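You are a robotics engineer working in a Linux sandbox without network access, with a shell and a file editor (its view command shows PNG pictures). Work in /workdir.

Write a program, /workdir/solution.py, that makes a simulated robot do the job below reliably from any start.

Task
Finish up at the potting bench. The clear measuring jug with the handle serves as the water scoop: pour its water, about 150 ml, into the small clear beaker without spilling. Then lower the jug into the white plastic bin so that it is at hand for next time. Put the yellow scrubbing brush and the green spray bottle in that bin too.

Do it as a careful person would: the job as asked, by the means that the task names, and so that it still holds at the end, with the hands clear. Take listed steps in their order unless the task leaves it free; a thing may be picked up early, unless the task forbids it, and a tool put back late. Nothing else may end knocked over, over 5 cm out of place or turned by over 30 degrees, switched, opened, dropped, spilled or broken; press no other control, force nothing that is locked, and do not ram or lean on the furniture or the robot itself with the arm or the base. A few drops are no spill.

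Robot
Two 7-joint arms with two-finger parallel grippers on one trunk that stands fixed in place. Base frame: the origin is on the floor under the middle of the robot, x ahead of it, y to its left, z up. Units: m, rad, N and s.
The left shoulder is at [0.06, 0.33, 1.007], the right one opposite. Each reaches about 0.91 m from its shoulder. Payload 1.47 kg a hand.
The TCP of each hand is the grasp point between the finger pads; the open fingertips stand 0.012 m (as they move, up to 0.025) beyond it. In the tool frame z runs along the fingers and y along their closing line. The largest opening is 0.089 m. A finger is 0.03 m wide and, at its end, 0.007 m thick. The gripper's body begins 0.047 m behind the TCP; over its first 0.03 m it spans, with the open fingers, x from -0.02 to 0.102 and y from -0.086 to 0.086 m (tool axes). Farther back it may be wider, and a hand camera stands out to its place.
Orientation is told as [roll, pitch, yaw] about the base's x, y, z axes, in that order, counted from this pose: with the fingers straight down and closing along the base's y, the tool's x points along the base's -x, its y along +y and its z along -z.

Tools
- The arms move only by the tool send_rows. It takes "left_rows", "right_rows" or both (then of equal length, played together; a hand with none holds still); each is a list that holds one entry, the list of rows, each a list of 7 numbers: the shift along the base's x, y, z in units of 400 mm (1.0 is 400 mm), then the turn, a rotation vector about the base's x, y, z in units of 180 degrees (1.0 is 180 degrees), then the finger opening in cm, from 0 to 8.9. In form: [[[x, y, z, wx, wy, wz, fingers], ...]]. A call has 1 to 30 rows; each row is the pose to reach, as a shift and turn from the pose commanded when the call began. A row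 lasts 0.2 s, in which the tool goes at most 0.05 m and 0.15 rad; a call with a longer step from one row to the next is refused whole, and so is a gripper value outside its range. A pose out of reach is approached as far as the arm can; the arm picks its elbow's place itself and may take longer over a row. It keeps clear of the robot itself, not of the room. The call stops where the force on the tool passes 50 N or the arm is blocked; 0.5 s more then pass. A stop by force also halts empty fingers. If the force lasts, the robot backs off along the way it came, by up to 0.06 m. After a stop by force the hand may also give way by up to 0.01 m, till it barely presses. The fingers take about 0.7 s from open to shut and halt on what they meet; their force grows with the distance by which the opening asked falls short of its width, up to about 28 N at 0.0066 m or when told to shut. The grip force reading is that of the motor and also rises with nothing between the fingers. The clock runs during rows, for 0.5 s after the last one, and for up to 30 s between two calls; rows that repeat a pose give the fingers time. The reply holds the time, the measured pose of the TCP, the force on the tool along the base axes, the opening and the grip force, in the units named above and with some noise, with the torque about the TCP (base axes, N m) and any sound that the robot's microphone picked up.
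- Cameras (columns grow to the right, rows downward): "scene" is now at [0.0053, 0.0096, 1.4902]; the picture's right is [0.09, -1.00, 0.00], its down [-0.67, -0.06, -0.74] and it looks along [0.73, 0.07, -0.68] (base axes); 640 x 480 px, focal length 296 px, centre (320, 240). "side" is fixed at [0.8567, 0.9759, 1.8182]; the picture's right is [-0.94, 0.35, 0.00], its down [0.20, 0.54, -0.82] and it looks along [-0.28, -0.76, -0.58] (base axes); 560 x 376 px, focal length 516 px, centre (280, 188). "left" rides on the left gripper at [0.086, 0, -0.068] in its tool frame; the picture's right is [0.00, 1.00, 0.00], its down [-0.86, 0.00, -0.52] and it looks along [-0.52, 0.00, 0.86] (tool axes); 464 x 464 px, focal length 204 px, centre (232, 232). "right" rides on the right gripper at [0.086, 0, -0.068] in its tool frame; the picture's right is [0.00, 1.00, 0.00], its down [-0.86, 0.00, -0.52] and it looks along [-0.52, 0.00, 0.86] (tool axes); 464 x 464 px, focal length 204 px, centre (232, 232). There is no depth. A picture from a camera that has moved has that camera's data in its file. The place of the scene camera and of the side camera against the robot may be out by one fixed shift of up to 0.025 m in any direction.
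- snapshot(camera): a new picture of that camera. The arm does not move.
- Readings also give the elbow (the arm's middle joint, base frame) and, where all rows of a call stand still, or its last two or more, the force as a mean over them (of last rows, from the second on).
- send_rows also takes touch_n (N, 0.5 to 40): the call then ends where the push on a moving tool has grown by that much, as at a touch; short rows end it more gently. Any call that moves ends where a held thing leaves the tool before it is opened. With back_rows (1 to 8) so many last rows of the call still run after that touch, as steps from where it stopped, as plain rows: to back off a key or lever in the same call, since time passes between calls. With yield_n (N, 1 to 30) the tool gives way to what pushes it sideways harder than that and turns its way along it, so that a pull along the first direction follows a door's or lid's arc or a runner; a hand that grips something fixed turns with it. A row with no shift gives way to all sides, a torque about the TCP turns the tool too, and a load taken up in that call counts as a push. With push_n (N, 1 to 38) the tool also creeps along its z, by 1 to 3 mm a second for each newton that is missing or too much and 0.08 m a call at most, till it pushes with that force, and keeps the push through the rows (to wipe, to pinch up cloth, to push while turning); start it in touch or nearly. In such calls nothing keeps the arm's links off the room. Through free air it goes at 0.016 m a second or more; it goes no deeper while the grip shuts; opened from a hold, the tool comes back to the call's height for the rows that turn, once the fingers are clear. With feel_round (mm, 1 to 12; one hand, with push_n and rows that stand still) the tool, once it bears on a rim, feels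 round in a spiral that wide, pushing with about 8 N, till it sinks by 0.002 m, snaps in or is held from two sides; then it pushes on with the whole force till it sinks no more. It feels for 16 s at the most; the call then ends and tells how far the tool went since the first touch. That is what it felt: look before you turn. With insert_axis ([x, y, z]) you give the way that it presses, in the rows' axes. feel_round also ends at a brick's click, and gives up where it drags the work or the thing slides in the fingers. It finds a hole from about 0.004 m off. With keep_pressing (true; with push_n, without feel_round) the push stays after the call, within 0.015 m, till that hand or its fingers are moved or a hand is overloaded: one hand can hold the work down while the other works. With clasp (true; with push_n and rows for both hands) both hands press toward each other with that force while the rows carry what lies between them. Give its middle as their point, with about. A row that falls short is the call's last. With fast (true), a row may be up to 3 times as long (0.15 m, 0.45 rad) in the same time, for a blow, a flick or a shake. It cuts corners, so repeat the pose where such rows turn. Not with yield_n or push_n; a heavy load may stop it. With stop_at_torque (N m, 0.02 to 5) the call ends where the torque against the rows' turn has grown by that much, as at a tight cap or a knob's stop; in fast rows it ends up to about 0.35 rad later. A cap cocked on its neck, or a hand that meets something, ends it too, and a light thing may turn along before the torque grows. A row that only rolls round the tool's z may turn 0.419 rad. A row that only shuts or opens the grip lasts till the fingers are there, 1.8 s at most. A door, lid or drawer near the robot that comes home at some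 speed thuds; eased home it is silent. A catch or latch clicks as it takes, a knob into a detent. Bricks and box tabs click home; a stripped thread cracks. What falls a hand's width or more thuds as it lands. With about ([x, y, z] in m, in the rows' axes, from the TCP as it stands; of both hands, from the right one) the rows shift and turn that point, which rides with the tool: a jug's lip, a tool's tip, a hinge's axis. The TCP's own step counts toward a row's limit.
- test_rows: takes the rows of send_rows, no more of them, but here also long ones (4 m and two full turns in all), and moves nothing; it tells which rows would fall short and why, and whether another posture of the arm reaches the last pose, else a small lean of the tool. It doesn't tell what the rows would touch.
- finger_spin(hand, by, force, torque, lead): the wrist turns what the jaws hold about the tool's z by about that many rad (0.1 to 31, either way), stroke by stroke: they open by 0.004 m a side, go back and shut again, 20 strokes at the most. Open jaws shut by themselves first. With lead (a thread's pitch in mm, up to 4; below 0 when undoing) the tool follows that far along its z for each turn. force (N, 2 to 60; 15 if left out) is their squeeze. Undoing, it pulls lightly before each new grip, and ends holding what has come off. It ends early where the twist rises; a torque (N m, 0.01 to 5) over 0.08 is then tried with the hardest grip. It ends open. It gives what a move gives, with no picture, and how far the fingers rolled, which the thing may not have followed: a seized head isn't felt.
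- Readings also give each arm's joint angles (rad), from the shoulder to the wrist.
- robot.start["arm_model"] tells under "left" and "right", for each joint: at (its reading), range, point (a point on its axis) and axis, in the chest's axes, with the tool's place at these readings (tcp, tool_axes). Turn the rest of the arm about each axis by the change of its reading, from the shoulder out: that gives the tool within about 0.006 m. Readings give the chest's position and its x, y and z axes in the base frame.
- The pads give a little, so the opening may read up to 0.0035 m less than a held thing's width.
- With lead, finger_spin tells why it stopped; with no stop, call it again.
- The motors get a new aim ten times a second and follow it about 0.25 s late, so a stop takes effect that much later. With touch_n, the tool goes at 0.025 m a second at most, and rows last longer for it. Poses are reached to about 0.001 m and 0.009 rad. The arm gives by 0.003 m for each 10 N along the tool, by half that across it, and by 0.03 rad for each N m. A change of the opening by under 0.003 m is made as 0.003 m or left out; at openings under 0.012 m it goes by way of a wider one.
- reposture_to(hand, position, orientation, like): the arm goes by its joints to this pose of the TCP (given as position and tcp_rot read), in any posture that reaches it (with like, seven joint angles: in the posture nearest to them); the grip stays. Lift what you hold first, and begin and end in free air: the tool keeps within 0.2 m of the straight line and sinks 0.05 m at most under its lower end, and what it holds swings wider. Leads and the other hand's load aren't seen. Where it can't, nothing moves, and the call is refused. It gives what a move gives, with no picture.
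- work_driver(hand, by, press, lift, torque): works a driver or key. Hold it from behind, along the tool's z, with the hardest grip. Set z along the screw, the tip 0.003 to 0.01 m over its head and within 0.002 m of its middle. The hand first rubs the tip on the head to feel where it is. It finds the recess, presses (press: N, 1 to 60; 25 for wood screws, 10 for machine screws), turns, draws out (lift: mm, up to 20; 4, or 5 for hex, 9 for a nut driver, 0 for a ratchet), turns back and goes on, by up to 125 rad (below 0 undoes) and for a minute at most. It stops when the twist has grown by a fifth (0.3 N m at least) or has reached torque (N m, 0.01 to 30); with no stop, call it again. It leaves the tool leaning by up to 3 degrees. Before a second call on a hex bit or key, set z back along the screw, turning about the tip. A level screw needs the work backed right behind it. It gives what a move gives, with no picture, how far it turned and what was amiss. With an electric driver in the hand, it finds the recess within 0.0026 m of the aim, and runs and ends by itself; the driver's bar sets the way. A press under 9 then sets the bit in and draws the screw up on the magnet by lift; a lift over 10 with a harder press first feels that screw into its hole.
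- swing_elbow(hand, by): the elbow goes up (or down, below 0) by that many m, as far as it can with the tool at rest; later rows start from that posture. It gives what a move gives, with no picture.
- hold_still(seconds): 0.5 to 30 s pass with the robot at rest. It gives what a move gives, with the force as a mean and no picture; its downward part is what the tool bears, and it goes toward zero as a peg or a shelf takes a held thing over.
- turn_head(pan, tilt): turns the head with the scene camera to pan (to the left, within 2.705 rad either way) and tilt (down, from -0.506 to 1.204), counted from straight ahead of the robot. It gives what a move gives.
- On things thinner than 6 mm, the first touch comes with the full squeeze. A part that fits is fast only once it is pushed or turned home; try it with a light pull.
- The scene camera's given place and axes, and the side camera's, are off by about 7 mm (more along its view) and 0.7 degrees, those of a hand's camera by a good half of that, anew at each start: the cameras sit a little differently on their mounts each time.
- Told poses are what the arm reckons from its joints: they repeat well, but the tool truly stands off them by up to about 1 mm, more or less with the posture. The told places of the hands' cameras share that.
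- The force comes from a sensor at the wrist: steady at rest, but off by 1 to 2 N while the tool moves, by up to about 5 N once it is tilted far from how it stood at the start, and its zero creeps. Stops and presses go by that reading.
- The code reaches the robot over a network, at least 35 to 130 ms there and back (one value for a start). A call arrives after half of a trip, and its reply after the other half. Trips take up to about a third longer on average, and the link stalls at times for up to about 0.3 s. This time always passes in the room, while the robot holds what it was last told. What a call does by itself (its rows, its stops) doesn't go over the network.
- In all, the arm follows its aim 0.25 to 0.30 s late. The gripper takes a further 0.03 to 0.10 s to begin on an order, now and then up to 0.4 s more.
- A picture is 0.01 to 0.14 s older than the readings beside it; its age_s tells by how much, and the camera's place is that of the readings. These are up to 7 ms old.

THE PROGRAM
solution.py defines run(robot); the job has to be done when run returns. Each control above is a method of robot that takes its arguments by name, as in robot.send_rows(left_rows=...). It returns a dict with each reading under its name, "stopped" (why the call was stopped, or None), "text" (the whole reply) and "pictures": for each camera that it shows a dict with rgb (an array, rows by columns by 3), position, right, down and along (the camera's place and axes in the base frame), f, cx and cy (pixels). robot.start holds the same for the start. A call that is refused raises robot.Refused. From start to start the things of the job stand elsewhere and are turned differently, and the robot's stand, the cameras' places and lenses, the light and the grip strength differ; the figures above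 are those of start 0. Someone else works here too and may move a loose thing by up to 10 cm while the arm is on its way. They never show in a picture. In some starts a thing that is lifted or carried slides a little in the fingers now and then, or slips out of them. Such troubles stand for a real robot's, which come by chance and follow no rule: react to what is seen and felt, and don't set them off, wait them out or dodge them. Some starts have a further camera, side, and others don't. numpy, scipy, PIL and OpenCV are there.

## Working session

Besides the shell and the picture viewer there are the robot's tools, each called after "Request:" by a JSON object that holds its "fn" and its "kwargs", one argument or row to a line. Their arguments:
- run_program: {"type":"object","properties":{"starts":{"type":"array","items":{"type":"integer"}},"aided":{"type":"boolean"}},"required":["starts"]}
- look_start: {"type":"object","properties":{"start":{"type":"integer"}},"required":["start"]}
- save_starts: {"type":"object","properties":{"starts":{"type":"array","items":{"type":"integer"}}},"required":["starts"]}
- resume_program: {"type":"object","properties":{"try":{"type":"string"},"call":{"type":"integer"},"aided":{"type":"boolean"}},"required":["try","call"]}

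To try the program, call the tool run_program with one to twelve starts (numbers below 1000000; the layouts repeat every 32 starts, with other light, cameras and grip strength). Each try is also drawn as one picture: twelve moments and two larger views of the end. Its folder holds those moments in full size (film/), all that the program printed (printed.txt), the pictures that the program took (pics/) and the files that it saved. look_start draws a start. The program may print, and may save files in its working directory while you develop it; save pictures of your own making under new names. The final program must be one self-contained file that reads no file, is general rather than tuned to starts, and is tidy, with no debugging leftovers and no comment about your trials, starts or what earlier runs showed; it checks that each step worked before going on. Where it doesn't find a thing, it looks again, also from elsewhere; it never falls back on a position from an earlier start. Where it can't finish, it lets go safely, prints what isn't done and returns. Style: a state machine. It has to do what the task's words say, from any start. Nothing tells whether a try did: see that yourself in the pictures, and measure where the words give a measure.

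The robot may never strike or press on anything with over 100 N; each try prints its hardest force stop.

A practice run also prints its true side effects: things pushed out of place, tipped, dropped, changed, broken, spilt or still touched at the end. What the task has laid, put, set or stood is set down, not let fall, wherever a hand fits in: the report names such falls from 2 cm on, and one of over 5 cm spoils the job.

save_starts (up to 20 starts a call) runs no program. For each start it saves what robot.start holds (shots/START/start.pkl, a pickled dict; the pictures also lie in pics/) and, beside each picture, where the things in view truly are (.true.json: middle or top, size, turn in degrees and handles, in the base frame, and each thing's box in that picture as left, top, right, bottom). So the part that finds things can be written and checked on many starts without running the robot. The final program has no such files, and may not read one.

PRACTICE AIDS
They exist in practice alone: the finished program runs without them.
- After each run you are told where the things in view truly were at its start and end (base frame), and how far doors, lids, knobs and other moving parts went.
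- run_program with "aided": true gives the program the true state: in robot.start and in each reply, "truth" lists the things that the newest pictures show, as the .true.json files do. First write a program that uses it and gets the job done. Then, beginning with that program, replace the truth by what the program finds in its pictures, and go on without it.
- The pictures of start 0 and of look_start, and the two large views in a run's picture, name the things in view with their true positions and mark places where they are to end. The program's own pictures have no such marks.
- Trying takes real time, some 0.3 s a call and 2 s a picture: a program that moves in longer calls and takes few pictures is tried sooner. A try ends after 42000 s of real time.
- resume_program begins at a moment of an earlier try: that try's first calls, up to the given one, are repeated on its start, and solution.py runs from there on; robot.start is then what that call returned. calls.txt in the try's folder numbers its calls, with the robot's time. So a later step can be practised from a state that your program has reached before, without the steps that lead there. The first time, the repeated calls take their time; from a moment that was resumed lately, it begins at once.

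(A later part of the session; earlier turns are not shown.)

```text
   width 0.0088 0.007 27.8 [-0.6, -0.1, 0.3]
   in hand jug True off [-0.001 -0.002  0.001] yaw -1 tilt 1 0 w 0.0088
   weight 1.7
   in hand jug True off [-0.001 -0.002  0.001] yaw -1 tilt 2 0 w 0.0088
159 s: bring
   stow cost 5.478750491253908
   in hand jug True off [-0.002 -0.001  0.001] yaw -1 tilt 2 0 w 0.0084
174 s: set_down
   in hand jug True off [-0.001 -0.002  0.001] yaw -1 tilt 2 0 w 0.0084
   touch True stopped in row 11 (right hand): the force on the tool changed by as much as was asked; the commanded pose now lies on the row's line, as far along as the tool got 0.9042329207566587 [-0.3, -0.2, 0.2]
   TRUTH CHANGED jug [0.813, -0.213, 1.012] 60.0 -> [0.815, -0.215, 0.976] 59.0 0 at 182.8
183 s: survey
194 s: choose
   brush [(np.float64(3.3), 'left', False), (np.float64(1.6), 'right', False)]
194 s: approach
219 s: take
   width 0.0256 0.0255 28.1 [-0.8, -0.3, 2.0]
   in hand brush True off [-0.     0.    -0.001] yaw 0 tilt 0 0 w 0.0256
   weight 1.0999999999999999
   in hand brush True off [ 0.001 -0.    -0.   ] yaw 0 tilt 0 1 w 0.0256
230 s: bring
   stow cost 3.1241557249582574
   in hand brush True off [-0.  0. -0.] yaw 0 tilt 1 0 w 0.0256
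240 s: set_down
   in hand brush True off [-0.  0. -0.] yaw 0 tilt 1 0 w 0.0256
   touch True stopped in row 11 (right hand): the force on the tool changed by as much as was asked; the commanded pose now lies on the row's line, as far along as the tool got 0.9046425919363758 [-0.3, 0.0, -0.1]
   TRUTH CHANGED brush [0.667, -0.242, 0.981] -119.0 -> [0.668, -0.243, 0.946] -119.0 0 at 248.5
248 s: survey
261 s: choose
   bottle [(np.float64(1.7), 'left', False)]
261 s: approach
277 s: take
   width 0.0239 0.027 27.6 [-0.3, 0.2, 0.2]
   in hand bottle True off [ 0.001 -0.    -0.001] yaw 0 tilt 0 0 w 0.0239
   weight 5.7
   in hand bottle True off [ 0. -0.  0.] yaw 0 tilt 0 0 w 0.0239
288 s: bring
   stow cost 1.4026100043115788
   in hand bottle True off [ 0.    -0.001  0.   ] yaw 0 tilt 0 0 w 0.0239
297 s: set_down
   in hand bottle True off [-0. -0. -0.] yaw 0 tilt 0 0 w 0.0239
   touch True stopped in row 11 (left hand): the force on the tool changed by as much as was asked; the commanded pose now lies on the row's line, as far along as the tool got 0.9044063270589883 [-0.6, -0.6, -2.9]
   TRUTH CHANGED bottle [0.673, -0.101, 1.051] 1.0 -> [0.673, -0.103, 1.016] 1.0 0 at 305.7
306 s: survey
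316 s: choose
316 s: finish
given up {}

start 37: the program ran to its end; ended at 198 s after 102 calls; force stops 0; side effects: none; picture: runs/011_start37/film.png
truly, at the start (base frame, m): measuring jug middle [0.449, 0.123, 0.972], turned 176.0 degrees; lab beaker middle [0.356, -0.064, 0.947], turned 23.0 degrees; linen basket middle [0.683, -0.416, 0.95], turned -1.0 degrees; bench brush middle [0.392, -0.412, 0.942], turned -70.0 degrees; plant mister middle [0.841, -0.033, 1.012], turned 143.0 degrees; plant mister trigger middle [0.865, -0.052, 1.08], turned to -0.0 degrees (shut 0.0, open 20.0)
truly, at the end (base frame, m): measuring jug middle [0.708, -0.342, 0.976], turned 119.0 degrees; lab beaker middle [0.356, -0.064, 0.947], turned 23.0 degrees; linen basket middle [0.683, -0.416, 0.95], turned -1.0 degrees; bench brush middle [0.62, -0.494, 0.946], turned -61.0 degrees; plant mister middle [0.841, -0.033, 1.012], turned 143.0 degrees; moss tray middle [0.568, 0.35, 0.918], turned -90.0 degrees
truly, parts that move: plant mister trigger turns from 0 (shut) to 20 (open) degrees: -0 at the start, -0 to -0 on the way, -0 at the end
0 s: begin
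15 s: survey
   front 0.20600000000000002
15 s: choose
   jug [(np.float64(11.6), 'left', False), (np.float64(4.8), 'right', False)]
15 s: approach
34 s: take
   width 0.008 0.007 23.7 [-1.0, 0.8, 0.4]
   in hand jug True off [ 0.002 -0.001  0.001] yaw -1 tilt 1 0 w 0.008
   weight 3.3
   in hand jug True off [ 0.002 -0.001  0.002] yaw -1 tilt 1 0 w 0.008
45 s: bring_to_beaker
   pour plan [3.12057583] 4.734241855380515 [120.] [0.045] [0.]
52 s: pour
   in hand jug True off [-0.    -0.     0.002] yaw -1 tilt 20 20 w 0.008
   in hand jug True off [ 0.    -0.001  0.002] yaw -1 tilt 45 45 w 0.008
   poured 1.5999999999999999
   in hand jug True off [ 0.    -0.001  0.002] yaw -1 tilt 20 20 w 0.008
83 s: bring
   stow cost 3.284210710258119
   in hand jug True off [ 0.001 -0.002  0.001] yaw -1 tilt 2 0 w 0.008
98 s: set_down
   in hand jug True off [ 0.001 -0.002  0.002] yaw -1 tilt 2 0 w 0.008
   touch True stopped in row 11 (right hand): the force on the tool changed by as much as was asked; the commanded pose now lies on the row's line, as far along as the tool got 0.9033309548613422 [-1.2, 1.0, -0.3]
   TRUTH CHANGED jug [0.709, -0.343, 1.013] 118.0 -> [0.708, -0.342, 0.976] 119.0 0 at 106.1
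106 s: survey
117 s: choose
   brush [(np.float64(1.6), 'right', False)]
117 s: approach
   TRUTH CHANGED brush [0.392, -0.412, 0.942] -70.0 -> [0.395, -0.353, 0.942] -70.0 0 at 132.3
   MOVED brush None
134 s: survey
   TRUTH CHANGED brush [0.395, -0.353, 0.942] -70.0 -> [0.396, -0.342, 0.942] -71.0 0 at 143.8
144 s: choose
   brush [(np.float64(1.6), 'right', False)]
144 s: approach
160 s: take
   width 0.0256 0.0255 24.1 [-0.4, 0.5, -0.2]
   in hand brush True off [ 0.001 -0.     0.   ] yaw 0 tilt 0 0 w 0.0256
   weight 1.5
   in hand brush True off [ 0.001 -0.001  0.001] yaw 0 tilt 0 0 w 0.0256
171 s: bring
   stow cost 1.4651214517870375
   in hand brush True off [ 0.    -0.001 -0.001] yaw 0 tilt 0 0 w 0.0256
178 s: set_down
   in hand brush True off [ 0.001 -0.002 -0.   ] yaw 0 tilt 1 0 w 0.0256
   touch True stopped in row 11 (right hand): the force on the tool changed by as much as was asked; the commanded pose now lies on the row's line, as far along as the tool got 0.9042898699182633 [-0.7, 0.5, -1.3]
   TRUTH CHANGED brush [0.619, -0.494, 0.979] -61.0 -> [0.62, -0.494, 0.946] -61.0 0 at 186.4
186 s: survey
198 s: choose
   bottle []
198 s: choose
198 s: finish
given up {'bottle': 'out of reach'}

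start 38: the program ran to its end; ended at 210 s after 118 calls; force stops 0; side effects: none; picture: runs/011_start38/film.png
truly, at the start (base frame, m): measuring jug middle [0.513, 0.162, 0.972], turned -42.0 degrees; lab beaker middle [0.45, -0.045, 0.947], turned 56.0 degrees; linen basket middle [0.717, -0.155, 0.95], turned -8.0 degrees; bench brush middle [0.425, -0.252, 0.942], turned 118.0 degrees; plant mister middle [0.701, 0.148, 1.012], turned 1.0 degrees; plant mister trigger middle [0.67, 0.148, 1.08], turned to -0.0 degrees (shut 0.0, open 20.0)
truly, at the end (base frame, m): measuring jug middle [0.767, -0.101, 0.976], turned -127.0 degrees; lab beaker middle [0.45, -0.045, 0.947], turned 56.0 degrees; linen basket middle [0.72, -0.163, 0.95], turned -7.0 degrees; bench brush middle [0.648, -0.211, 0.946], turned 82.0 degrees; plant mister middle [0.52, 0.065, 0.922], turned -69.0 degrees
truly, parts that move: plant mister trigger turns from 0 (shut) to 20 (open) degrees: -0 at the start, -0 to -0 on the way, -0 at the end
[-0.001  0.001  0.001] yaw 1 tilt 21 20 w 0.0074
   in hand jug True off [-0.001  0.001  0.001] yaw 2 tilt 45 45 w 0.0074
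   poured 1.6999999999999997
   in hand jug True off [-0.001  0.     0.002] yaw 1 tilt 20 20 w 0.007
63 s: bring
   stow cost 4.914840546284448
   in hand jug True off [-0.001  0.001  0.002] yaw 1 tilt 2 0 w 0.007
80 s: set_down
   in hand jug True off [-0.001  0.     0.002] yaw 1 tilt 2 0 w 0.007
   touch True stopped in row 11 (right hand): the force on the tool changed by as much as was asked; the commanded pose now lies on the row's line, as far along as the tool got 0.9041520623874023 [-0.2, 0.4, -0.1]
   TRUTH CHANGED jug [0.764, -0.095, 1.013] -127.0 -> [0.766, -0.098, 0.976] -128.0 0 at 87.8
88 s: survey
99 s: choose
   brush [(np.float64(4.6), 'left', False), (np.float64(1.7), 'right', False)]
99 s: approach
124 s: take
   width 0.0257 0.0255 28.4 [-0.1, 0.6, 0.1]
   in hand brush True off [-0.     0.     0.001] yaw 0 tilt 0 0 w 0.0257
   weight 1.5
   in hand brush True off [-0.  0.  0.] yaw 0 tilt 0 0 w 0.0257
135 s: bring
   stow cost 3.077547419709679
   in hand brush True off [-0.001  0.     0.001] yaw 0 tilt 0 0 w 0.0257
144 s: set_down
   in hand brush True off [-0.     0.     0.001] yaw 0 tilt 0 0 w 0.0257
   touch True stopped in row 11 (right hand): the force on the tool changed by as much as was asked; the commanded pose now lies on the row's line, as far along as the tool got 0.9029338574096955 [-0.2, 0.3, 0.5]
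   TRUTH CHANGED brush [0.646, -0.207, 0.982] 82.0 -> [0.646, -0.207, 0.946] 82.0 0 at 152.7
153 s: survey
167 s: choose
   bottle [(np.float64(1.5), 'left', False), (np.float64(1.8), 'right', False)]
167 s: approach
181 s: take
   width 0.0242 0.027 28.0 [-1.2, 1.0, 3.0]
   in hand bottle True off [-0.001 -0.    -0.003] yaw 0 tilt 0 0 w 0.0242
   weight 5.5
   in hand bottle True off [-0.001 -0.001 -0.002] yaw 0 tilt 0 0 w 0.0242
192 s: bring
   stow cost 1.3494730055269855
  trouble: the left hand was stopped: stopped in row 7 (left hand): the held thing left the tool; the commanded pose is now the measured one
194 s: recover
    0.0 {'name': 'plant mister', 'centre': [0.522, 0.066, 0.925], 'size': [0.099, 0.052, 0.225], 'yaw': -70.0, 'tilt': 93, 'foot_top_z': [0.89, 0.96]}
199 s: survey
TILTED {'name': 'plant mister', 'centre': [0.52, 0.065, 0.922], 'size': [0.099, 0.052, 0.225], 'yaw': -69.0, 'tilt': 95, 'foot_top_z': [0.886, 0.959]}
209 s: choose
209 s: choose
209 s: finish
given up {'bottle': 'fallen'}

start 39: the program ran to its end; ended at 207 s after 122 calls; force stops 0; side effects: none; picture: runs/011_start39/film.png
truly, at the start (base frame, m): measuring jug middle [0.695, 0.205, 0.972], turned 81.0 degrees; lab beaker middle [0.447, -0.03, 0.947], turned -152.0 degrees; linen basket middle [0.748, -0.1, 0.95], turned -90.0 degrees; bench brush middle [0.586, -0.335, 0.942], turned -179.0 degrees; plant mister middle [0.922, 0.281, 1.012], turned 173.0 degrees
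truly, at the end (base frame, m): measuring jug middle [0.68, -0.033, 0.976], turned 137.0 degrees; lab beaker middle [0.447, -0.03, 0.947], turned -152.0 degrees; linen basket middle [0.748, -0.1, 0.95], turned -90.0 degrees; bench brush middle [0.671, -0.178, 0.946], turned -150.0 degrees; plant mister middle [0.838, -0.012, 1.016], turned 150.0 degrees
truly, parts that move: plant mister trigger turns from 0 (shut) to 20 (open) degrees: -0 at the start, -0 to -0 on the way, -0 at the end
 [3.26669941] 4.774787532858442 [90.] [0.045] [0.]
33 s: pour
   in hand jug True off [ 0.    -0.    -0.001] yaw 0 tilt 20 20 w 0.0076
   in hand jug True off [ 0.001 -0.001 -0.006] yaw -2 tilt 41 45 w 0.0071
   poured 1.8000000000000003
   in hand jug True off [0.    0.001 0.   ] yaw -2 tilt 16 20 w 0.0071
64 s: bring
   stow cost 8.679452265476792
   in hand jug True off [ 0.001  0.001 -0.002] yaw -1 tilt 5 0 w 0.0071
80 s: set_down
   in hand jug True off [0.001 0.001 0.   ] yaw -1 tilt 5 0 w 0.0071
   touch True stopped in row 10 (left hand): the force on the tool changed by as much as was asked; the commanded pose now lies on the row's line, as far along as the tool got 0.9065382080560141 [-0.5, -0.1, -0.1]
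   TRUTH CHANGED jug [0.674, -0.028, 1.011] 149.0 -> [0.68, -0.033, 0.976] 137.0 0 at 88.0
88 s: survey
98 s: choose
   brush [(np.float64(2.6), 'right', False)]
98 s: approach
116 s: take
   width 0.0256 0.0255 22.8 [-0.1, 0.1, 0.1]
   in hand brush True off [0. 0. 0.] yaw 0 tilt 0 0 w 0.0256
   weight 1.3
   in hand brush True off [ 0.001  0.    -0.   ] yaw 0 tilt 0 0 w 0.0256
127 s: bring
   stow cost 7.14779178708472
   in hand brush True off [ 0.001 -0.     0.001] yaw 0 tilt 0 0 w 0.0256
134 s: set_down
   in hand brush True off [ 0.001 -0.001  0.   ] yaw 0 tilt 0 0 w 0.0256
   touch True stopped in row 11 (right hand): the force on the tool changed by as much as was asked; the commanded pose now lies on the row's line, as far along as the tool got 0.9038869706743675 [-0.3, 0.1, -0.2]
   TRUTH CHANGED brush [0.671, -0.179, 0.981] -150.0 -> [0.671, -0.178, 0.946] -150.0 0 at 142.8
143 s: survey
153 s: choose
   bottle [(np.float64(4.7), 'left', False)]
153 s: approach
167 s: take
   width 0.0239 0.027 23.2 [-0.2, -0.8, 1.6]
   in hand bottle True off [-0.     0.001 -0.   ] yaw 0 tilt 1 0 w 0.0239
   weight 5.1
   in hand bottle True off [-0.001  0.002 -0.001] yaw 0 tilt 1 0 w 0.0239
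179 s: bring
   stow cost 4.831436414280797
   in hand bottle True off [ 0.001  0.001 -0.   ] yaw 0 tilt 0 0 w 0.0239
186 s: set_down
   in hand bottle True off [ 0.004  0.    -0.004] yaw 0 tilt 3 0 w 0.0239
   touch True stopped in row 12 (left hand): the force on the tool changed by as much as was asked; the commanded pose now lies on the row's line, as far along as the tool got 0.9054850816590404 [-0.3, -0.1, -3.4]
   TRUTH CHANGED bottle [0.837, -0.009, 1.047] 150.0 -> [0.838, -0.012, 1.016] 150.0 0 at 196.2
196 s: survey
206 s: choose
206 s: finish
given up {}

start 40: the program ran to its end; ended at 226 s after 119 calls; force stops 0; side effects: spilled 152 ml or g; lab jug was dropped, not set down; something was spilt; picture: runs/011_start40/film.png
truly, at the start (base frame, m): measuring jug middle [0.623, 0.132, 0.972], turned 122.0 degrees; lab beaker middle [0.472, 0.097, 0.947], turned -86.0 degrees; linen basket middle [0.747, -0.243, 0.95], turned 93.0 degrees; bench brush middle [0.408, -0.183, 0.942], turned 136.0 degrees; plant mister middle [0.831, 0.244, 1.012], turned 111.0 degrees
truly, at the end (base frame, m): measuring jug middle [0.625, 0.066, 0.948], turned 155.0 degrees; lab beaker middle [0.472, 0.097, 0.947], turned -86.0 degrees; linen basket middle [0.749, -0.253, 0.95], turned 93.0 degrees; bench brush middle [0.677, -0.32, 0.946], turned 153.0 degrees; plant mister middle [0.62, -0.189, 1.016], turned 102.0 degrees; plant mister trigger middle [0.626, -0.219, 1.084], turned to -0.0 degrees (shut 0.0, open 20.0)
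truly, parts that move: plant mister trigger turns from 0 (shut) to 20 (open) degrees: -0 at the start, -0 to -0 on the way, -0 at the end
t 94.0
    0.0 {'name': 'measuring jug', 'centre': [0.624, 0.062, 0.949], 'size': [0.173, 0.12, 0.145], 'yaw': 153.0, 'tilt': 87, 'foot_top_z': [0.852, 1.047], 'handles': [[0.564, 0.1, 0.911]]}
99 s: survey
TILTED {'name': 'measuring jug', 'centre': [0.625, 0.066, 0.948], 'size': [0.173, 0.12, 0.145], 'yaw': 155.0, 'tilt': 86, 'foot_top_z': [0.851, 1.046], 'handles': [[0.562, 0.102, 0.913]]}
109 s: choose
109 s: choose
   brush [(np.float64(3.0), 'left', False), (np.float64(1.6), 'right', False)]
109 s: approach
132 s: take
   width 0.0255 0.0255 24.0 [-0.4, -0.2, 0.0]
   in hand brush True off [ 0.001 -0.     0.   ] yaw 0 tilt 0 0 w 0.0255
   weight 1.3
   in hand brush True off [ 0. -0.  0.] yaw 0 tilt 0 0 w 0.0255
143 s: bring
   stow cost 6.074408503834947
   in hand brush True off [ 0.001 -0.     0.   ] yaw 0 tilt 0 0 w 0.0255
154 s: set_down
   in hand brush True off [ 0.001 -0.     0.   ] yaw 0 tilt 0 0 w 0.0255
   touch True stopped in row 11 (right hand): the force on the tool changed by as much as was asked; the commanded pose now lies on the row's line, as far along as the tool got 0.9034987977756321 [-0.4, -0.3, -0.2]
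   TRUTH CHANGED brush [0.675, -0.32, 0.981] 153.0 -> [0.677, -0.32, 0.946] 153.0 0 at 161.9
162 s: survey
TILTED {'name': 'measuring jug', 'centre': [0.625, 0.066, 0.948], 'size': [0.173, 0.12, 0.145], 'yaw': 155.0, 'tilt': 86, 'foot_top_z': [0.851, 1.046], 'handles': [[0.562, 0.102, 0.913]]}
171 s: choose
   bottle [(np.float64(4.6), 'left', False)]
171 s: approach
186 s: take
   width 0.0325 0.032 23.7 [-1.2, -0.4, 2.1]
   in hand bottle True off [0.005 0.    0.   ] yaw 12 tilt 1 0 w 0.0325
   weight 5.3
   in hand bottle True off [ 0. -0. -0.] yaw 12 tilt 0 0 w 0.0325
199 s: bring
   stow cost 1.4312942282202394
   in hand bottle True off [-0.001 -0.    -0.003] yaw 9 tilt 0 0 w 0.0318
207 s: set_down
   in hand bottle True off [-0.001 -0.    -0.003] yaw 9 tilt 0 0 w 0.0318
   touch True stopped in row 9 (left hand): the force on the tool changed by as much as was asked; the commanded pose now lies on the row's line, as far along as the tool got 0.9076899625749776 [-0.8, 0.8, -1.0]
   TRUTH CHANGED bottle [0.619, -0.189, 1.049] 102.0 -> [0.62, -0.189, 1.016] 102.0 0 at 215.4
215 s: survey
TILTED {'name': 'measuring jug', 'centre': [0.625, 0.066, 0.948], 'size': [0.173, 0.12, 0.145], 'yaw': 155.0, 'tilt': 86, 'foot_top_z': [0.851, 1.046], 'handles': [[0.562, 0.102, 0.913]]}
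226 s: choose
226 s: finish
given up {'jug': 'fallen'}

start 42: the program ran to its end; ended at 289 s after 157 calls; force stops 0; side effects: none; picture: runs/011_start42/film.png
truly, at the start (base frame, m): measuring jug middle [0.577, 0.065, 0.972], turned 12.0 degrees; lab beaker middle [0.446, -0.092, 0.947], turned -57.0 degrees; linen basket middle [0.709, -0.237, 0.95], turned -169.0 degrees; bench brush middle [0.434, -0.398, 0.942], turned 127.0 degrees; plant mister middle [0.763, 0.19, 1.012], turned 139.0 degrees
truly, at the end (base frame, m): measuring jug middle [0.642, -0.181, 0.976], turned 118.0 degrees; lab beaker middle [0.446, -0.092, 0.947], turned -57.0 degrees; linen basket middle [0.709, -0.237, 0.95], turned -169.0 degrees; bench brush middle [0.725, -0.327, 0.946], turned 160.0 degrees; plant mister middle [0.742, -0.13, 1.016], turned 132.0 degrees
truly, parts that move: plant mister trigger turns from 0 (shut) to 20 (open) degrees: -0 at the start, -0 to -0 on the way, -0 at the end
[0.]
110 s: pour
   in hand jug True off [-0.001 -0.001  0.002] yaw -1 tilt 20 20 w 0.008
   in hand jug True off [-0.001 -0.001  0.001] yaw -1 tilt 45 45 w 0.008
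   poured 1.5
   in hand jug True off [-0.003 -0.005 -0.001] yaw -1 tilt 15 20 w 0.0076
140 s: bring
   stow cost 5.492104568401379
   in hand jug True off [-0.002 -0.002 -0.001] yaw -2 tilt 6 0 w 0.0076
156 s: set_down
   in hand jug True off [-0.002 -0.001 -0.001] yaw -2 tilt 5 1 w 0.0076
   touch True stopped in row 10 (left hand): the force on the tool changed by as much as was asked; the commanded pose now lies on the row's line, as far along as the tool got 0.9075648464080425 [0.5, -0.4, 0.2]
   TRUTH CHANGED jug [0.639, -0.175, 1.009] 129.0 -> [0.642, -0.181, 0.976] 118.0 0 at 164.4
164 s: survey
177 s: choose
   brush [(np.float64(1.8), 'right', False)]
177 s: approach
195 s: take
   width 0.0256 0.0255 22.7 [-0.6, -0.2, -0.2]
   in hand brush True off [-0.  0. -0.] yaw 0 tilt 0 0 w 0.0256
   weight 1.7000000000000002
   in hand brush True off [ 0.001 -0.001 -0.019] yaw 0 tilt 1 0 w 0.026
206 s: bring
   stow cost 3.425728796374293
   in hand brush True off [ 0.001 -0.001 -0.007] yaw 0 tilt 3 1 w 0.026
215 s: set_down
   in hand brush True off [-0.     0.     0.001] yaw 0 tilt 4 0 w 0.026
   touch True stopped in row 9 (right hand): the force on the tool changed by as much as was asked; the commanded pose now lies on the row's line, as far along as the tool got 0.9075060451472062 [-0.2, 0.2, -0.9]
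   TRUTH CHANGED brush [0.728, -0.33, 0.974] 161.0 -> [0.725, -0.327, 0.946] 160.0 0 at 222.3
222 s: survey
233 s: choose
   bottle [(np.float64(1.8), 'left', False), (np.float64(5.7), 'right', False)]
233 s: approach
249 s: take
   width 0.0239 0.027 22.4 [0.6, 0.0, 0.0]
   in hand bottle True off [-0.     0.    -0.001] yaw 0 tilt 0 0 w 0.0239
   weight 5.3999999999999995
   in hand bottle True off [-0.  0. -0.] yaw 0 tilt 0 0 w 0.0239
260 s: bring
   stow cost 1.521877263979594
   in hand bottle True off [ 0.001 -0.003 -0.002] yaw 1 tilt 2 0 w 0.0239
267 s: set_down
   in hand bottle True off [ 0.001 -0.003 -0.003] yaw 0 tilt 2 0 w 0.0239
   touch True stopped in row 11 (left hand): the force on the tool changed by as much as was asked; the commanded pose now lies on the row's line, as far along as the tool got 0.9052601845061027 [0.6, -0.7, -2.9]
   TRUTH CHANGED bottle [0.74, -0.129, 1.049] 131.0 -> [0.742, -0.13, 1.016] 132.0 0 at 276.4
276 s: survey
288 s: choose
288 s: finish
given up {}

start 43: the program ran to its end; ended at 201 s after 124 calls; force stops 0; side effects: none; picture: runs/011_start43/film.png
truly, at the start (base frame, m): measuring jug middle [0.652, 0.191, 0.972], turned 73.0 degrees; lab beaker middle [0.496, 0.051, 0.947], turned -161.0 degrees; linen basket middle [0.781, -0.228, 0.95], turned -165.0 degrees; bench brush middle [0.462, -0.221, 0.942], turned -154.0 degrees; plant mister middle [0.791, 0.164, 1.012], turned -86.0 degrees
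truly, at the end (base frame, m): measuring jug middle [0.695, -0.175, 0.976], turned 135.0 degrees; lab beaker middle [0.496, 0.051, 0.947], turned -161.0 degrees; linen basket middle [0.781, -0.228, 0.95], turned -165.0 degrees; bench brush middle [0.726, -0.323, 0.946], turned 134.0 degrees; plant mister middle [0.804, -0.094, 1.016], turned -168.0 degrees
truly, parts that move: plant mister trigger turns from 0 (shut) to 20 (open) degrees: -0 at the start, -0 to -0 on the way, -0 at the end
_beaker
   pour plan [3.08749353] 5.3440255491271715 [60.] [0.045] [0.]
30 s: pour
   in hand jug True off [0.001 0.    0.001] yaw -1 tilt 18 20 w 0.0093
   in hand jug True off [-0.001 -0.001  0.002] yaw -1 tilt 44 45 w 0.0093
   poured 1.5
   in hand jug True off [ 0.    -0.     0.001] yaw -1 tilt 18 20 w 0.0093
62 s: bring
   stow cost 13.593525921726886
   in hand jug True off [0.    0.001 0.   ] yaw -1 tilt 2 0 w 0.0093
75 s: set_down
   in hand jug True off [-0.001  0.001  0.   ] yaw -1 tilt 2 0 w 0.0087
   touch True stopped in row 11 (left hand): the force on the tool changed by as much as was asked; the commanded pose now lies on the row's line, as far along as the tool got 0.9044101085393971 [0.2, 0.0, 0.8]
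   TRUTH CHANGED jug [0.693, -0.173, 1.012] 134.0 -> [0.695, -0.176, 0.976] 135.0 0 at 83.0
83 s: survey
94 s: choose
   brush [(np.float64(4.5), 'right', False)]
94 s: approach
109 s: take
   width 0.0255 0.0255 27.0 [0.0, -0.2, 1.1]
   in hand brush True off [-0.    -0.001 -0.   ] yaw 0 tilt 0 0 w 0.0255
   weight 1.4
   in hand brush True off [-0. -0.  0.] yaw 0 tilt 0 0 w 0.0255
121 s: bring
   stow cost 9.42699058998093
   in hand brush True off [ 0.     0.    -0.001] yaw 0 tilt 0 0 w 0.0255
128 s: set_down
   in hand brush True off [ 0. -0. -0.] yaw 0 tilt 0 0 w 0.0255
   touch True stopped in row 11 (right hand): the force on the tool changed by as much as was asked; the commanded pose now lies on the row's line, as far along as the tool got 0.9044936689164514 [0.2, -0.3, 1.1]
   TRUTH CHANGED brush [0.725, -0.324, 0.982] 135.0 -> [0.726, -0.323, 0.946] 134.0 0 at 136.7
137 s: survey
146 s: choose
   bottle [(np.float64(5.1), 'left', False)]
146 s: approach
156 s: take
   width 0.0321 0.032 26.8 [0.3, 0.6, 0.9]
   in hand bottle True off [-0.     0.001  0.001] yaw -5 tilt 0 0 w 0.0321
   weight 4.8
   in hand bottle True off [-0.     0.001  0.   ] yaw -5 tilt 0 0 w 0.0321
167 s: bring
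   stow cost 1.8853323538721565
   in hand bottle True off [ 0.001 -0.     0.   ] yaw -5 tilt 1 0 w 0.0321
175 s: set_down
   in hand bottle True off [ 0.001 -0.001  0.001] yaw -5 tilt 0 0 w 0.0321
   touch True stopped in row 12 (left hand): the force on the tool changed by as much as was asked; the commanded pose now lies on the row's line, as far along as the tool got 0.903600009676172 [0.5, -0.4, -2.7]
   TRUTH CHANGED bottle [0.802, -0.094, 1.052] -170.0 -> [0.804, -0.094, 1.016] -168.0 0 at 184.6
185 s: survey
201 s: choose
201 s: finish
given up {}

start 50: the program ran to its end; ended at 225 s after 123 calls; force stops 0; side effects: none; picture: runs/011_start50/film.png
truly, at the start (base frame, m): measuring jug middle [0.55, 0.173, 0.972], turned 121.0 degrees; lab beaker middle [0.407, -0.198, 0.947], turned 178.0 degrees; linen basket middle [0.74, -0.115, 0.95], turned 84.0 degrees; bench brush middle [0.451, -0.386, 0.942], turned 147.0 degrees; plant mister middle [0.877, 0.291, 1.012], turned 90.0 degrees
truly, at the end (base frame, m): measuring jug middle [0.783, -0.093, 0.976], turned 111.0 degrees; lab beaker middle [0.407, -0.198, 0.947], turned 178.0 degrees; linen basket middle [0.74, -0.115, 0.95], turned 84.0 degrees; bench brush middle [0.656, -0.169, 0.946], turned 144.0 degrees; plant mister middle [0.635, -0.052, 1.016], turned 60.0 degrees; plant mister trigger middle [0.62, -0.079, 1.084], turned to -0.0 degrees (shut 0.0, open 20.0)
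truly, parts that move: plant mister trigger turns from 0 (shut) to 20 (open) degrees: -0 at the start, -0 to -0 on the way, -0 at the end
36473] 6.404903450870358 [60.] [0.122] [0.]
51 s: pour
   in hand jug True off [-0.001  0.001  0.001] yaw 1 tilt 19 20 w 0.0086
   in hand jug True off [-0.001  0.     0.   ] yaw 1 tilt 44 45 w 0.0086
   poured 1.3
   in hand jug True off [-0.001 -0.001  0.001] yaw 0 tilt 19 20 w 0.0082
82 s: bring
   stow cost 8.51603257064045
   in hand jug True off [ 0.    -0.001  0.001] yaw 0 tilt 3 0 w 0.0082
98 s: set_down
   in hand jug True off [-0.001 -0.001  0.001] yaw 0 tilt 2 0 w 0.0082
   touch True stopped in row 11 (left hand): the force on the tool changed by as much as was asked; the commanded pose now lies on the row's line, as far along as the tool got 0.9041509701775322 [-0.2, -0.1, 0.1]
   TRUTH CHANGED jug [0.781, -0.09, 1.013] 114.0 -> [0.783, -0.093, 0.976] 111.0 0 at 106.2
106 s: survey
115 s: choose
   brush [(np.float64(1.7), 'right', False)]
115 s: approach
130 s: take
   width 0.0257 0.0255 28.2 [0.4, -0.3, 0.3]
   in hand brush True off [-0.001  0.002 -0.   ] yaw 0 tilt 0 0 w 0.0257
   weight 1.4000000000000001
   in hand brush True off [-0.     0.001 -0.   ] yaw 0 tilt 0 0 w 0.0257
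141 s: bring
   stow cost 6.135113067530434
   in hand brush True off [-0.     0.001  0.   ] yaw 0 tilt 1 0 w 0.0257
152 s: set_down
   in hand brush True off [ 0.     0.001 -0.   ] yaw 0 tilt 0 0 w 0.0257
   touch True stopped in row 11 (right hand): the force on the tool changed by as much as was asked; the commanded pose now lies on the row's line, as far along as the tool got 0.9042816901016604 [-0.2, -0.6, 0.3]
   TRUTH CHANGED brush [0.656, -0.168, 0.98] 144.0 -> [0.656, -0.169, 0.946] 144.0 0 at 161.0
161 s: survey
172 s: choose
   bottle [(np.float64(4.6), 'left', False)]
172 s: approach
187 s: take
   width 0.032 0.032 28.0 [-0.6, -1.1, 2.0]
   in hand bottle True off [ 0.003 -0.001  0.   ] yaw 7 tilt 1 0 w 0.032
   weight 4.5
   in hand bottle True off [ 0.003 -0.002  0.   ] yaw 7 tilt 1 0 w 0.032
198 s: bring
   stow cost 1.444148874173409
   in hand bottle True off [ 0.001 -0.004 -0.001] yaw 7 tilt 1 0 w 0.032
206 s: set_down
   in hand bottle True off [ 0.001 -0.003  0.   ] yaw 7 tilt 1 0 w 0.032
   touch True stopped in row 11 (left hand): the force on the tool changed by as much as was asked; the commanded pose now lies on the row's line, as far along as the tool got 0.9044050604962719 [-0.1, -0.5, -2.9]
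   TRUTH CHANGED bottle [0.635, -0.051, 1.052] 61.0 -> [0.635, -0.052, 1.016] 60.0 0 at 214.2
214 s: survey
224 s: choose
224 s: finish
given up {}

start 60: the program ran to its end; ended at 228 s after 124 calls; force stops 0; side effects: none; picture: runs/011_start60/film.png
truly, at the start (base frame, m): measuring jug middle [0.503, 0.246, 0.972], turned -105.0 degrees; lab beaker middle [0.601, -0.062, 0.947], turned -156.0 degrees; linen basket middle [0.826, -0.182, 0.95], turned -2.0 degrees; bench brush middle [0.491, -0.211, 0.942], turned 38.0 degrees; plant mister middle [0.731, 0.296, 1.012], turned -154.0 degrees
truly, at the end (base frame, m): measuring jug middle [0.836, -0.149, 0.976], turned 169.0 degrees; lab beaker middle [0.601, -0.062, 0.947], turned -156.0 degrees; linen basket middle [0.826, -0.182, 0.95], turned -2.0 degrees; bench brush middle [0.79, -0.274, 0.946], turned -2.0 degrees; plant mister middle [0.766, -0.057, 1.016], turned 178.0 degrees
truly, parts that move: plant mister trigger turns from 0 (shut) to 20 (open) degrees: -0 at the start, -0 to -0 on the way, -0 at the end
plan [3.49244865] 4.947068958956757 [120.] [0.045] [0.]
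55 s: pour
   in hand jug True off [ 0.002  0.002 -0.018] yaw -1 tilt 17 20 w 0.0069
   in hand jug True off [ 0.  0. -0.] yaw -2 tilt 42 45 w 0.0069
   poured 1.7
   in hand jug True off [ 0.001 -0.     0.   ] yaw -1 tilt 17 20 w 0.0069
86 s: bring
   stow cost 5.588067651567103
   in hand jug True off [ 0.005  0.001 -0.006] yaw -1 tilt 6 0 w 0.0053
103 s: set_down
   in hand jug True off [-0.     0.002  0.001] yaw -2 tilt 5 0 w 0.0053
   touch True stopped in row 10 (right hand): the force on the tool changed by as much as was asked; the commanded pose now lies on the row's line, as far along as the tool got 0.9060653973663211 [-0.4, -2.3, -0.3]
   TRUTH CHANGED jug [0.832, -0.148, 1.007] 176.0 -> [0.836, -0.149, 0.976] 169.0 0 at 110.5
110 s: survey
122 s: choose
   brush [(np.float64(1.9), 'right', False)]
122 s: approach
140 s: take
   width 0.0257 0.0255 22.2 [-0.4, -1.7, -0.4]
   in hand brush True off [-0.  0.  0.] yaw 0 tilt 0 0 w 0.0257
   weight 1.5
   in hand brush True off [-0.001  0.001  0.   ] yaw 0 tilt 0 0 w 0.0257
151 s: bring
   stow cost 3.293349467907869
   in hand brush True off [ 0.001  0.001 -0.005] yaw 0 tilt 1 0 w 0.0257
160 s: set_down
   in hand brush True off [-0.  0.  0.] yaw 0 tilt 1 0 w 0.0257
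   touch True stopped in row 11 (right hand): the force on the tool changed by as much as was asked; the commanded pose now lies on the row's line, as far along as the tool got 0.904117334613519 [-0.8, -1.4, 0.4]
   TRUTH CHANGED brush [0.792, -0.274, 0.976] -2.0 -> [0.79, -0.274, 0.946] -2.0 0 at 167.9
168 s: survey
177 s: choose
   bottle [(np.float64(1.8), 'left', False)]
177 s: approach
192 s: take
   width 0.0241 0.027 22.8 [-0.8, 0.2, 0.5]
   in hand bottle True off [-0.     0.    -0.001] yaw 0 tilt 0 0 w 0.0241
   weight 5.1000000000000005
   in hand bottle True off [ 0.     0.    -0.001] yaw 0 tilt 0 0 w 0.0241
203 s: bring
   stow cost 1.4564525755622864
   in hand bottle True off [ 0.006  0.    -0.005] yaw 0 tilt 4 0 w 0.0241
210 s: set_down
   in hand bottle True off [-0.001 -0.     0.001] yaw 0 tilt 4 0 w 0.0241
   touch True stopped in row 11 (left hand): the force on the tool changed by as much as was asked; the commanded pose now lies on the row's line, as far along as the tool got 0.9051985303026469 [-2.0, 0.3, -2.5]
   TRUTH CHANGED bottle [0.765, -0.055, 1.047] 178.0 -> [0.766, -0.057, 1.016] 178.0 0 at 217.9
218 s: survey
228 s: choose
228 s: finish
given up {}
```

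```bash
cd /workdir && du -sh runs && df -h . | tail -1 && cat runs/011_start40/printed.txt | head -40 && for s in 33 34 35 36 39 42 60; do echo == $s; grep -n -E "front|plan|jug|MOVED|trouble|CHANGED" runs/011_start$s/printed.txt | cut -c1-170 | head -22; done
```

```text
707M	runs
/dev/vda        252G  2.2G   79G   3% /
0 s: begin
14 s: survey
   front 0.34800000000000014
14 s: choose
   jug [(np.float64(5.5), 'left', False)]
14 s: approach
32 s: take
   width 0.0088 0.007 24.0 [0.4, 0.2, 0.6]
   in hand jug True off [-0.001 -0.     0.001] yaw 0 tilt 1 0 w 0.0088
   weight 3.1
   in hand jug True off [ 0.003 -0.001 -0.021] yaw -4 tilt 1 0 w 0.0053
43 s: bring_to_beaker
   pour plan [3.25411993] 5.019184198325083 [60.] [0.045] [0.]
49 s: pour
   in hand jug True off [ 0.001 -0.001  0.   ] yaw -4 tilt 20 20 w 0.0053
   in hand jug True off [-0.029 -0.003 -0.039] yaw -10 tilt 29 45 w 0.0046
   poured 0.5999999999999996
   in hand jug True off [-0.002 -0.005 -0.001] yaw -6 tilt 18 20 w 0.0035
80 s: bring
   stow cost 10.469298068873151
  trouble: the left hand was stopped: stopped in row 21 (left hand): the held thing left the tool; the commanded pose is now the measured one
94 s: recover
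   TRUTH CHANGED bin [0.747, -0.243, 0.95] 93.0 -> [0.749, -0.253, 0.95] 93.0 0 at 94.0
    0.0 {'name': 'measuring jug', 'centre': [0.624, 0.062, 0.949], 'size': [0.173, 0.12, 0.145], 'yaw': 153.0, 'tilt': 87, 'foot_top_z': [0.852, 1.047], 'handles': [[0.564, 0.1, 0.911]]}
99 s: survey
TILTED {'name': 'measuring jug', 'centre': [0.625, 0.066, 0.948], 'size': [0.173, 0.12, 0.145], 'yaw': 155.0, 'tilt': 86, 'foot_top_z': [0.851, 1.046], 'handles': [[0.562, 0.102, 0.913]]}
109 s: choose
109 s: choose
   brush [(np.float64(3.0), 'left', False), (np.float64(1.6), 'right', False)]
109 s: approach
132 s: take
   width 0.0255 0.0255 24.0 [-0.4, -0.2, 0.0]
   in hand brush True off [ 0.001 -0.     0.   ] yaw 0 tilt 0 0 w 0.0255
   weight 1.3
   in hand brush True off [ 0. -0.  0.] yaw 0 tilt 0 0 w 0.0255
143 s: bring
   stow cost 6.074408503834947
   in hand brush True off [ 0.001 -0.     0.   ] yaw 0 tilt 0 0 w 0.0255
154 s: set_down
   in hand brush True off [ 0.001 -0.     0.   ] yaw 0 tilt 0 0 w 0.0255
== 33
3:   front 0.3980000000000002
5:   jug [(np.float64(9.7), 'left', False), (np.float64(6.7), 'right', False)]
9:   in hand jug True off [-0.001 -0.002  0.002] yaw 0 tilt 1 0 w 0.0088
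11:   in hand jug True off [-0.    -0.002  0.002] yaw 0 tilt 1 0 w 0.0088
13:   pour plan [4.36388646] 5.784300482113388 [270.] [0.122] [0.]
15:   in hand jug True off [ 0.     0.001 -0.007] yaw 1 tilt 18 20 w 0.0076
16:   in hand jug True off [ 0.  0. -0.] yaw 1 tilt 43 45 w 0.0076
18:   in hand jug True off [ 0.001  0.002 -0.001] yaw 2 tilt 16 20 w 0.0076
21:   in hand jug True off [ 0.004  0.003 -0.002] yaw 1 tilt 7 0 w 0.0076
23:   in hand jug True off [-0.001 -0.    -0.   ] yaw 1 tilt 7 0 w 0.0076
25:   TRUTH CHANGED jug [0.837, -0.182, 1.01] -123.0 -> [0.84, -0.176, 0.976] -103.0 0 at 107.1
41:   TRUTH CHANGED brush [0.684, -0.193, 0.981] 26.0 -> [0.684, -0.193, 0.946] 26.0 0 at 166.9
57:   TRUTH CHANGED bottle [0.673, -0.049, 1.052] -165.0 -> [0.673, -0.05, 1.016] -164.0 0 at 222.8
== 34
3:   front 0.34800000000000014
5:   jug [(np.float64(6.9), 'left', False)]
9:   in hand jug True off [-0.001  0.     0.002] yaw 0 tilt 2 0 w 0.0068
11:   in hand jug True off [-0.001  0.001  0.002] yaw 0 tilt 2 0 w 0.0068
13:   pour plan [2.97373213] 5.974911049258043 [60.] [0.045] [0.]
15:   in hand jug True off [-0.001 -0.001 -0.001] yaw -1 tilt 19 20 w 0.0068
16:   in hand jug True off [-0.001 -0.003 -0.005] yaw -2 tilt 40 45 w 0.0064
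18:   in hand jug True off [ 0.    -0.001 -0.001] yaw -2 tilt 15 20 w 0.0064
21:   in hand jug True off [0.001 0.    0.   ] yaw -2 tilt 6 0 w 0.0064
23:   in hand jug True off [0.001 0.    0.   ] yaw -2 tilt 6 0 w 0.0064
25:   TRUTH CHANGED jug [0.699, -0.059, 1.011] 106.0 -> [0.701, -0.065, 0.976] 98.0 0 at 103.9
30:   TRUTH CHANGED brush [0.446, -0.216, 0.942] 32.0 -> [0.467, -0.161, 0.942] 32.0 0 at 129.1
31:   MOVED brush None
33:   TRUTH CHANGED brush [0.467, -0.161, 0.942] 32.0 -> [0.481, -0.127, 0.942] 32.0 0 at 141.3
48:   TRUTH CHANGED brush [0.703, -0.217, 0.971] 18.0 -> [0.705, -0.218, 0.946] 18.0 0 at 189.2
64:   TRUTH CHANGED bottle [0.824, -0.02, 1.046] 168.0 -> [0.827, -0.019, 1.016] 168.0 0 at 243.3
== 35
3:   front 0.21200000000000002
5:   jug [(np.float64(6.4), 'left', False)]
9:   in hand jug True off [-0.001 -0.     0.001] yaw 0 tilt 1 0 w 0.008
11:   in hand jug True off [-0.  0.  0.] yaw 0 tilt 2 0 w 0.008
13:   pour plan [4.29009539] 5.745597513209095 [75.] [0.122] [0.]
15:   in hand jug True off [-0. -0.  0.] yaw 0 tilt 20 20 w 0.008
16:   in hand jug True off [-0.001 -0.001  0.   ] yaw -1 tilt 45 45 w 0.008
18:   in hand jug True off [-0.001 -0.     0.001] yaw 0 tilt 19 20 w 0.008
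21:   in hand jug True off [ 0.002 -0.01  -0.006] yaw -2 tilt 8 0 w 0.0076
23:   in hand jug True off [-0.  0.  0.] yaw -2 tilt 9 0 w 0.0076
25:   TRUTH CHANGED jug [0.678, -0.153, 1.006] 88.0 -> [0.676, -0.153, 0.976] 72.0 0 at 106.2
41:   TRUTH CHANGED brush [0.566, -0.253, 0.981] 90.0 -> [0.567, -0.253, 0.946] 90.0 0 at 173.4
50:  trouble: the left hand was stopped: stopped in row 4 (left hand): the held thing left the tool; the commanded pose is now the measured one
52:    0.024 {'name': 'plant mister', 'centre': [0.707, 0.175, 1.013], 'size': [0.099, 0.052, 0.225], 'yaw': -149.0, 'tilt': 0, 'foot_top_z': [0.9, 1.125]}
60:   TRUTH CHANGED bottle [0.574, -0.082, 1.051] -179.0 -> [0.574, -0.082, 1.016] 180.0 0 at 227.8
== 36
3:   front 0.3960000000000002
5:   jug [(np.float64(6.7), 'left', False)]
9:   in hand jug True off [-0.001  0.001  0.001] yaw 1 tilt 1 0 w 0.008
11:   in hand jug True off [-0.     0.     0.002] yaw 1 tilt 2 0 w 0.0076
13:   pour plan [2.94336484] 5.084249283817435 [45.] [0.045] [0.]
15:   in hand jug True off [-0.002  0.     0.002] yaw 1 tilt 20 20 w 0.0076
16:   in hand jug True off [-0.002 -0.001  0.001] yaw 0 tilt 45 45 w 0.0076
18:   in hand jug True off [-0.002 -0.     0.002] yaw 1 tilt 20 20 w 0.0076
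21:   in hand jug True off [-0.001 -0.     0.002] yaw 0 tilt 1 0 w 0.0076
23:   in hand jug True off [-0.001 -0.     0.003] yaw 0 tilt 2 0 w 0.0076
25:   TRUTH CHANGED jug [0.649, -0.102, 1.014] 91.0 -> [0.65, -0.103, 0.976] 91.0 0 at 100.3
28:   jug [(np.float64(3.0), 'left', False), (np.float64(2.9), 'right', False)]
32:   in hand jug True off [-0.001 -0.002  0.001] yaw -1 tilt 1 0 w 0.0088
34:   in hand jug True off [-0.001 -0.002  0.001] yaw -1 tilt 2 0 w 0.0088
37:   in hand jug True off [-0.002 -0.001  0.001] yaw -1 tilt 2 0 w 0.0084
39:   in hand jug True off [-0.001 -0.002  0.001] yaw -1 tilt 2 0 w 0.0084
41:   TRUTH CHANGED jug [0.813, -0.213, 1.012] 60.0 -> [0.815, -0.215, 0.976] 59.0 0 at 182.8
57:   TRUTH CHANGED brush [0.667, -0.242, 0.981] -119.0 -> [0.668, -0.243, 0.946] -119.0 0 at 248.5
73:   TRUTH CHANGED bottle [0.673, -0.101, 1.051] 1.0 -> [0.673, -0.103, 1.016] 1.0 0 at 305.7
== 39
2:  trouble: reposture_to was refused: it found no way there; nothing moved
5:   front 0.3860000000000002
7:   jug [(np.float64(5.2), 'left', False)]
11:   in hand jug True off [-0.     0.001  0.001] yaw 1 tilt 1 0 w 0.008
13:   in hand jug True off [-0.  0. -0.] yaw 0 tilt 1 0 w 0.0076
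15:   pour plan [3.26669941] 4.774787532858442 [90.] [0.045] [0.]
17:   in hand jug True off [ 0.    -0.    -0.001] yaw 0 tilt 20 20 w 0.0076
18:   in hand jug True off [ 0.001 -0.001 -0.006] yaw -2 tilt 41 45 w 0.0071
20:   in hand jug True off [0.    0.001 0.   ] yaw -2 tilt 16 20 w 0.0071
23:   in hand jug True off [ 0.001  0.001 -0.002] yaw -1 tilt 5 0 w 0.0071
25:   in hand jug True off [0.001 0.001 0.   ] yaw -1 tilt 5 0 w 0.0071
27:   TRUTH CHANGED jug [0.674, -0.028, 1.011] 149.0 -> [0.68, -0.033, 0.976] 137.0 0 at 88.0
43:   TRUTH CHANGED brush [0.671, -0.179, 0.981] -150.0 -> [0.671, -0.178, 0.946] -150.0 0 at 142.8
59:   TRUTH CHANGED bottle [0.837, -0.009, 1.047] 150.0 -> [0.838, -0.012, 1.016] 150.0 0 at 196.2
== 42
3:   front 0.34800000000000014
5:   jug [(np.float64(9.7), 'right', True)]
9:   in hand jug True off [-0.001  0.     0.001] yaw 1 tilt 1 0 w 0.0071
11:   in hand jug True off [-0.001 -0.     0.001] yaw 1 tilt 1 0 w 0.0071
13:   in hand jug True off [-0.001 -0.     0.002] yaw 0 tilt 2 1 w 0.0071
15:   in hand jug True off [-0.001  0.     0.002] yaw 1 tilt 2 0 w 0.0071
17:   TRUTH CHANGED jug [0.48, 0.128, 1.009] 31.0 -> [0.479, 0.127, 0.972] 31.0 0 at 63.0
20:   jug [(np.float64(5.0), 'left', False)]
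24:   in hand jug True off [-0.    -0.     0.001] yaw 0 tilt 1 1 w 0.008
26:   in hand jug True off [-0.    -0.001  0.001] yaw 0 tilt 2 0 w 0.008
28:   pour plan [2.89066612] 4.457836581016393 [45.] [0.045] [0.]
30:   in hand jug True off [-0.001 -0.001  0.002] yaw -1 tilt 20 20 w 0.008
31:   in hand jug True off [-0.001 -0.001  0.001] yaw -1 tilt 45 45 w 0.008
33:   in hand jug True off [-0.003 -0.005 -0.001] yaw -1 tilt 15 20 w 0.0076
36:   in hand jug True off [-0.002 -0.002 -0.001] yaw -2 tilt 6 0 w 0.0076
38:   in hand jug True off [-0.002 -0.001 -0.001] yaw -2 tilt 5 1 w 0.0076
40:   TRUTH CHANGED jug [0.639, -0.175, 1.009] 129.0 -> [0.642, -0.181, 0.976] 118.0 0 at 164.4
56:   TRUTH CHANGED brush [0.728, -0.33, 0.974] 161.0 -> [0.725, -0.327, 0.946] 160.0 0 at 222.3
72:   TRUTH CHANGED bottle [0.74, -0.129, 1.049] 131.0 -> [0.742, -0.13, 1.016] 132.0 0 at 276.4
== 60
3:   front 0.3940000000000002
5:   jug [(np.float64(8.9), 'left', False), (np.float64(5.5), 'right', False)]
9:   in hand jug True off [0.    0.    0.002] yaw -1 tilt 1 0 w 0.0079
11:   in hand jug True off [0.    0.001 0.001] yaw -1 tilt 2 0 w 0.0079
13:   pour plan [3.49244865] 4.947068958956757 [120.] [0.045] [0.]
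15:   in hand jug True off [ 0.002  0.002 -0.018] yaw -1 tilt 17 20 w 0.0069
16:   in hand jug True off [ 0.  0. -0.] yaw -2 tilt 42 45 w 0.0069
18:   in hand jug True off [ 0.001 -0.     0.   ] yaw -1 tilt 17 20 w 0.0069
21:   in hand jug True off [ 0.005  0.001 -0.006] yaw -1 tilt 6 0 w 0.0053
23:   in hand jug True off [-0.     0.002  0.001] yaw -2 tilt 5 0 w 0.0053
25:   TRUTH CHANGED jug [0.832, -0.148, 1.007] 176.0 -> [0.836, -0.149, 0.976] 169.0 0 at 110.5
41:   TRUTH CHANGED brush [0.792, -0.274, 0.976] -2.0 -> [0.79, -0.274, 0.946] -2.0 0 at 167.9
57:   TRUTH CHANGED bottle [0.765, -0.055, 1.047] 178.0 -> [0.766, -0.057, 1.016] 178.0 0 at 217.9
```

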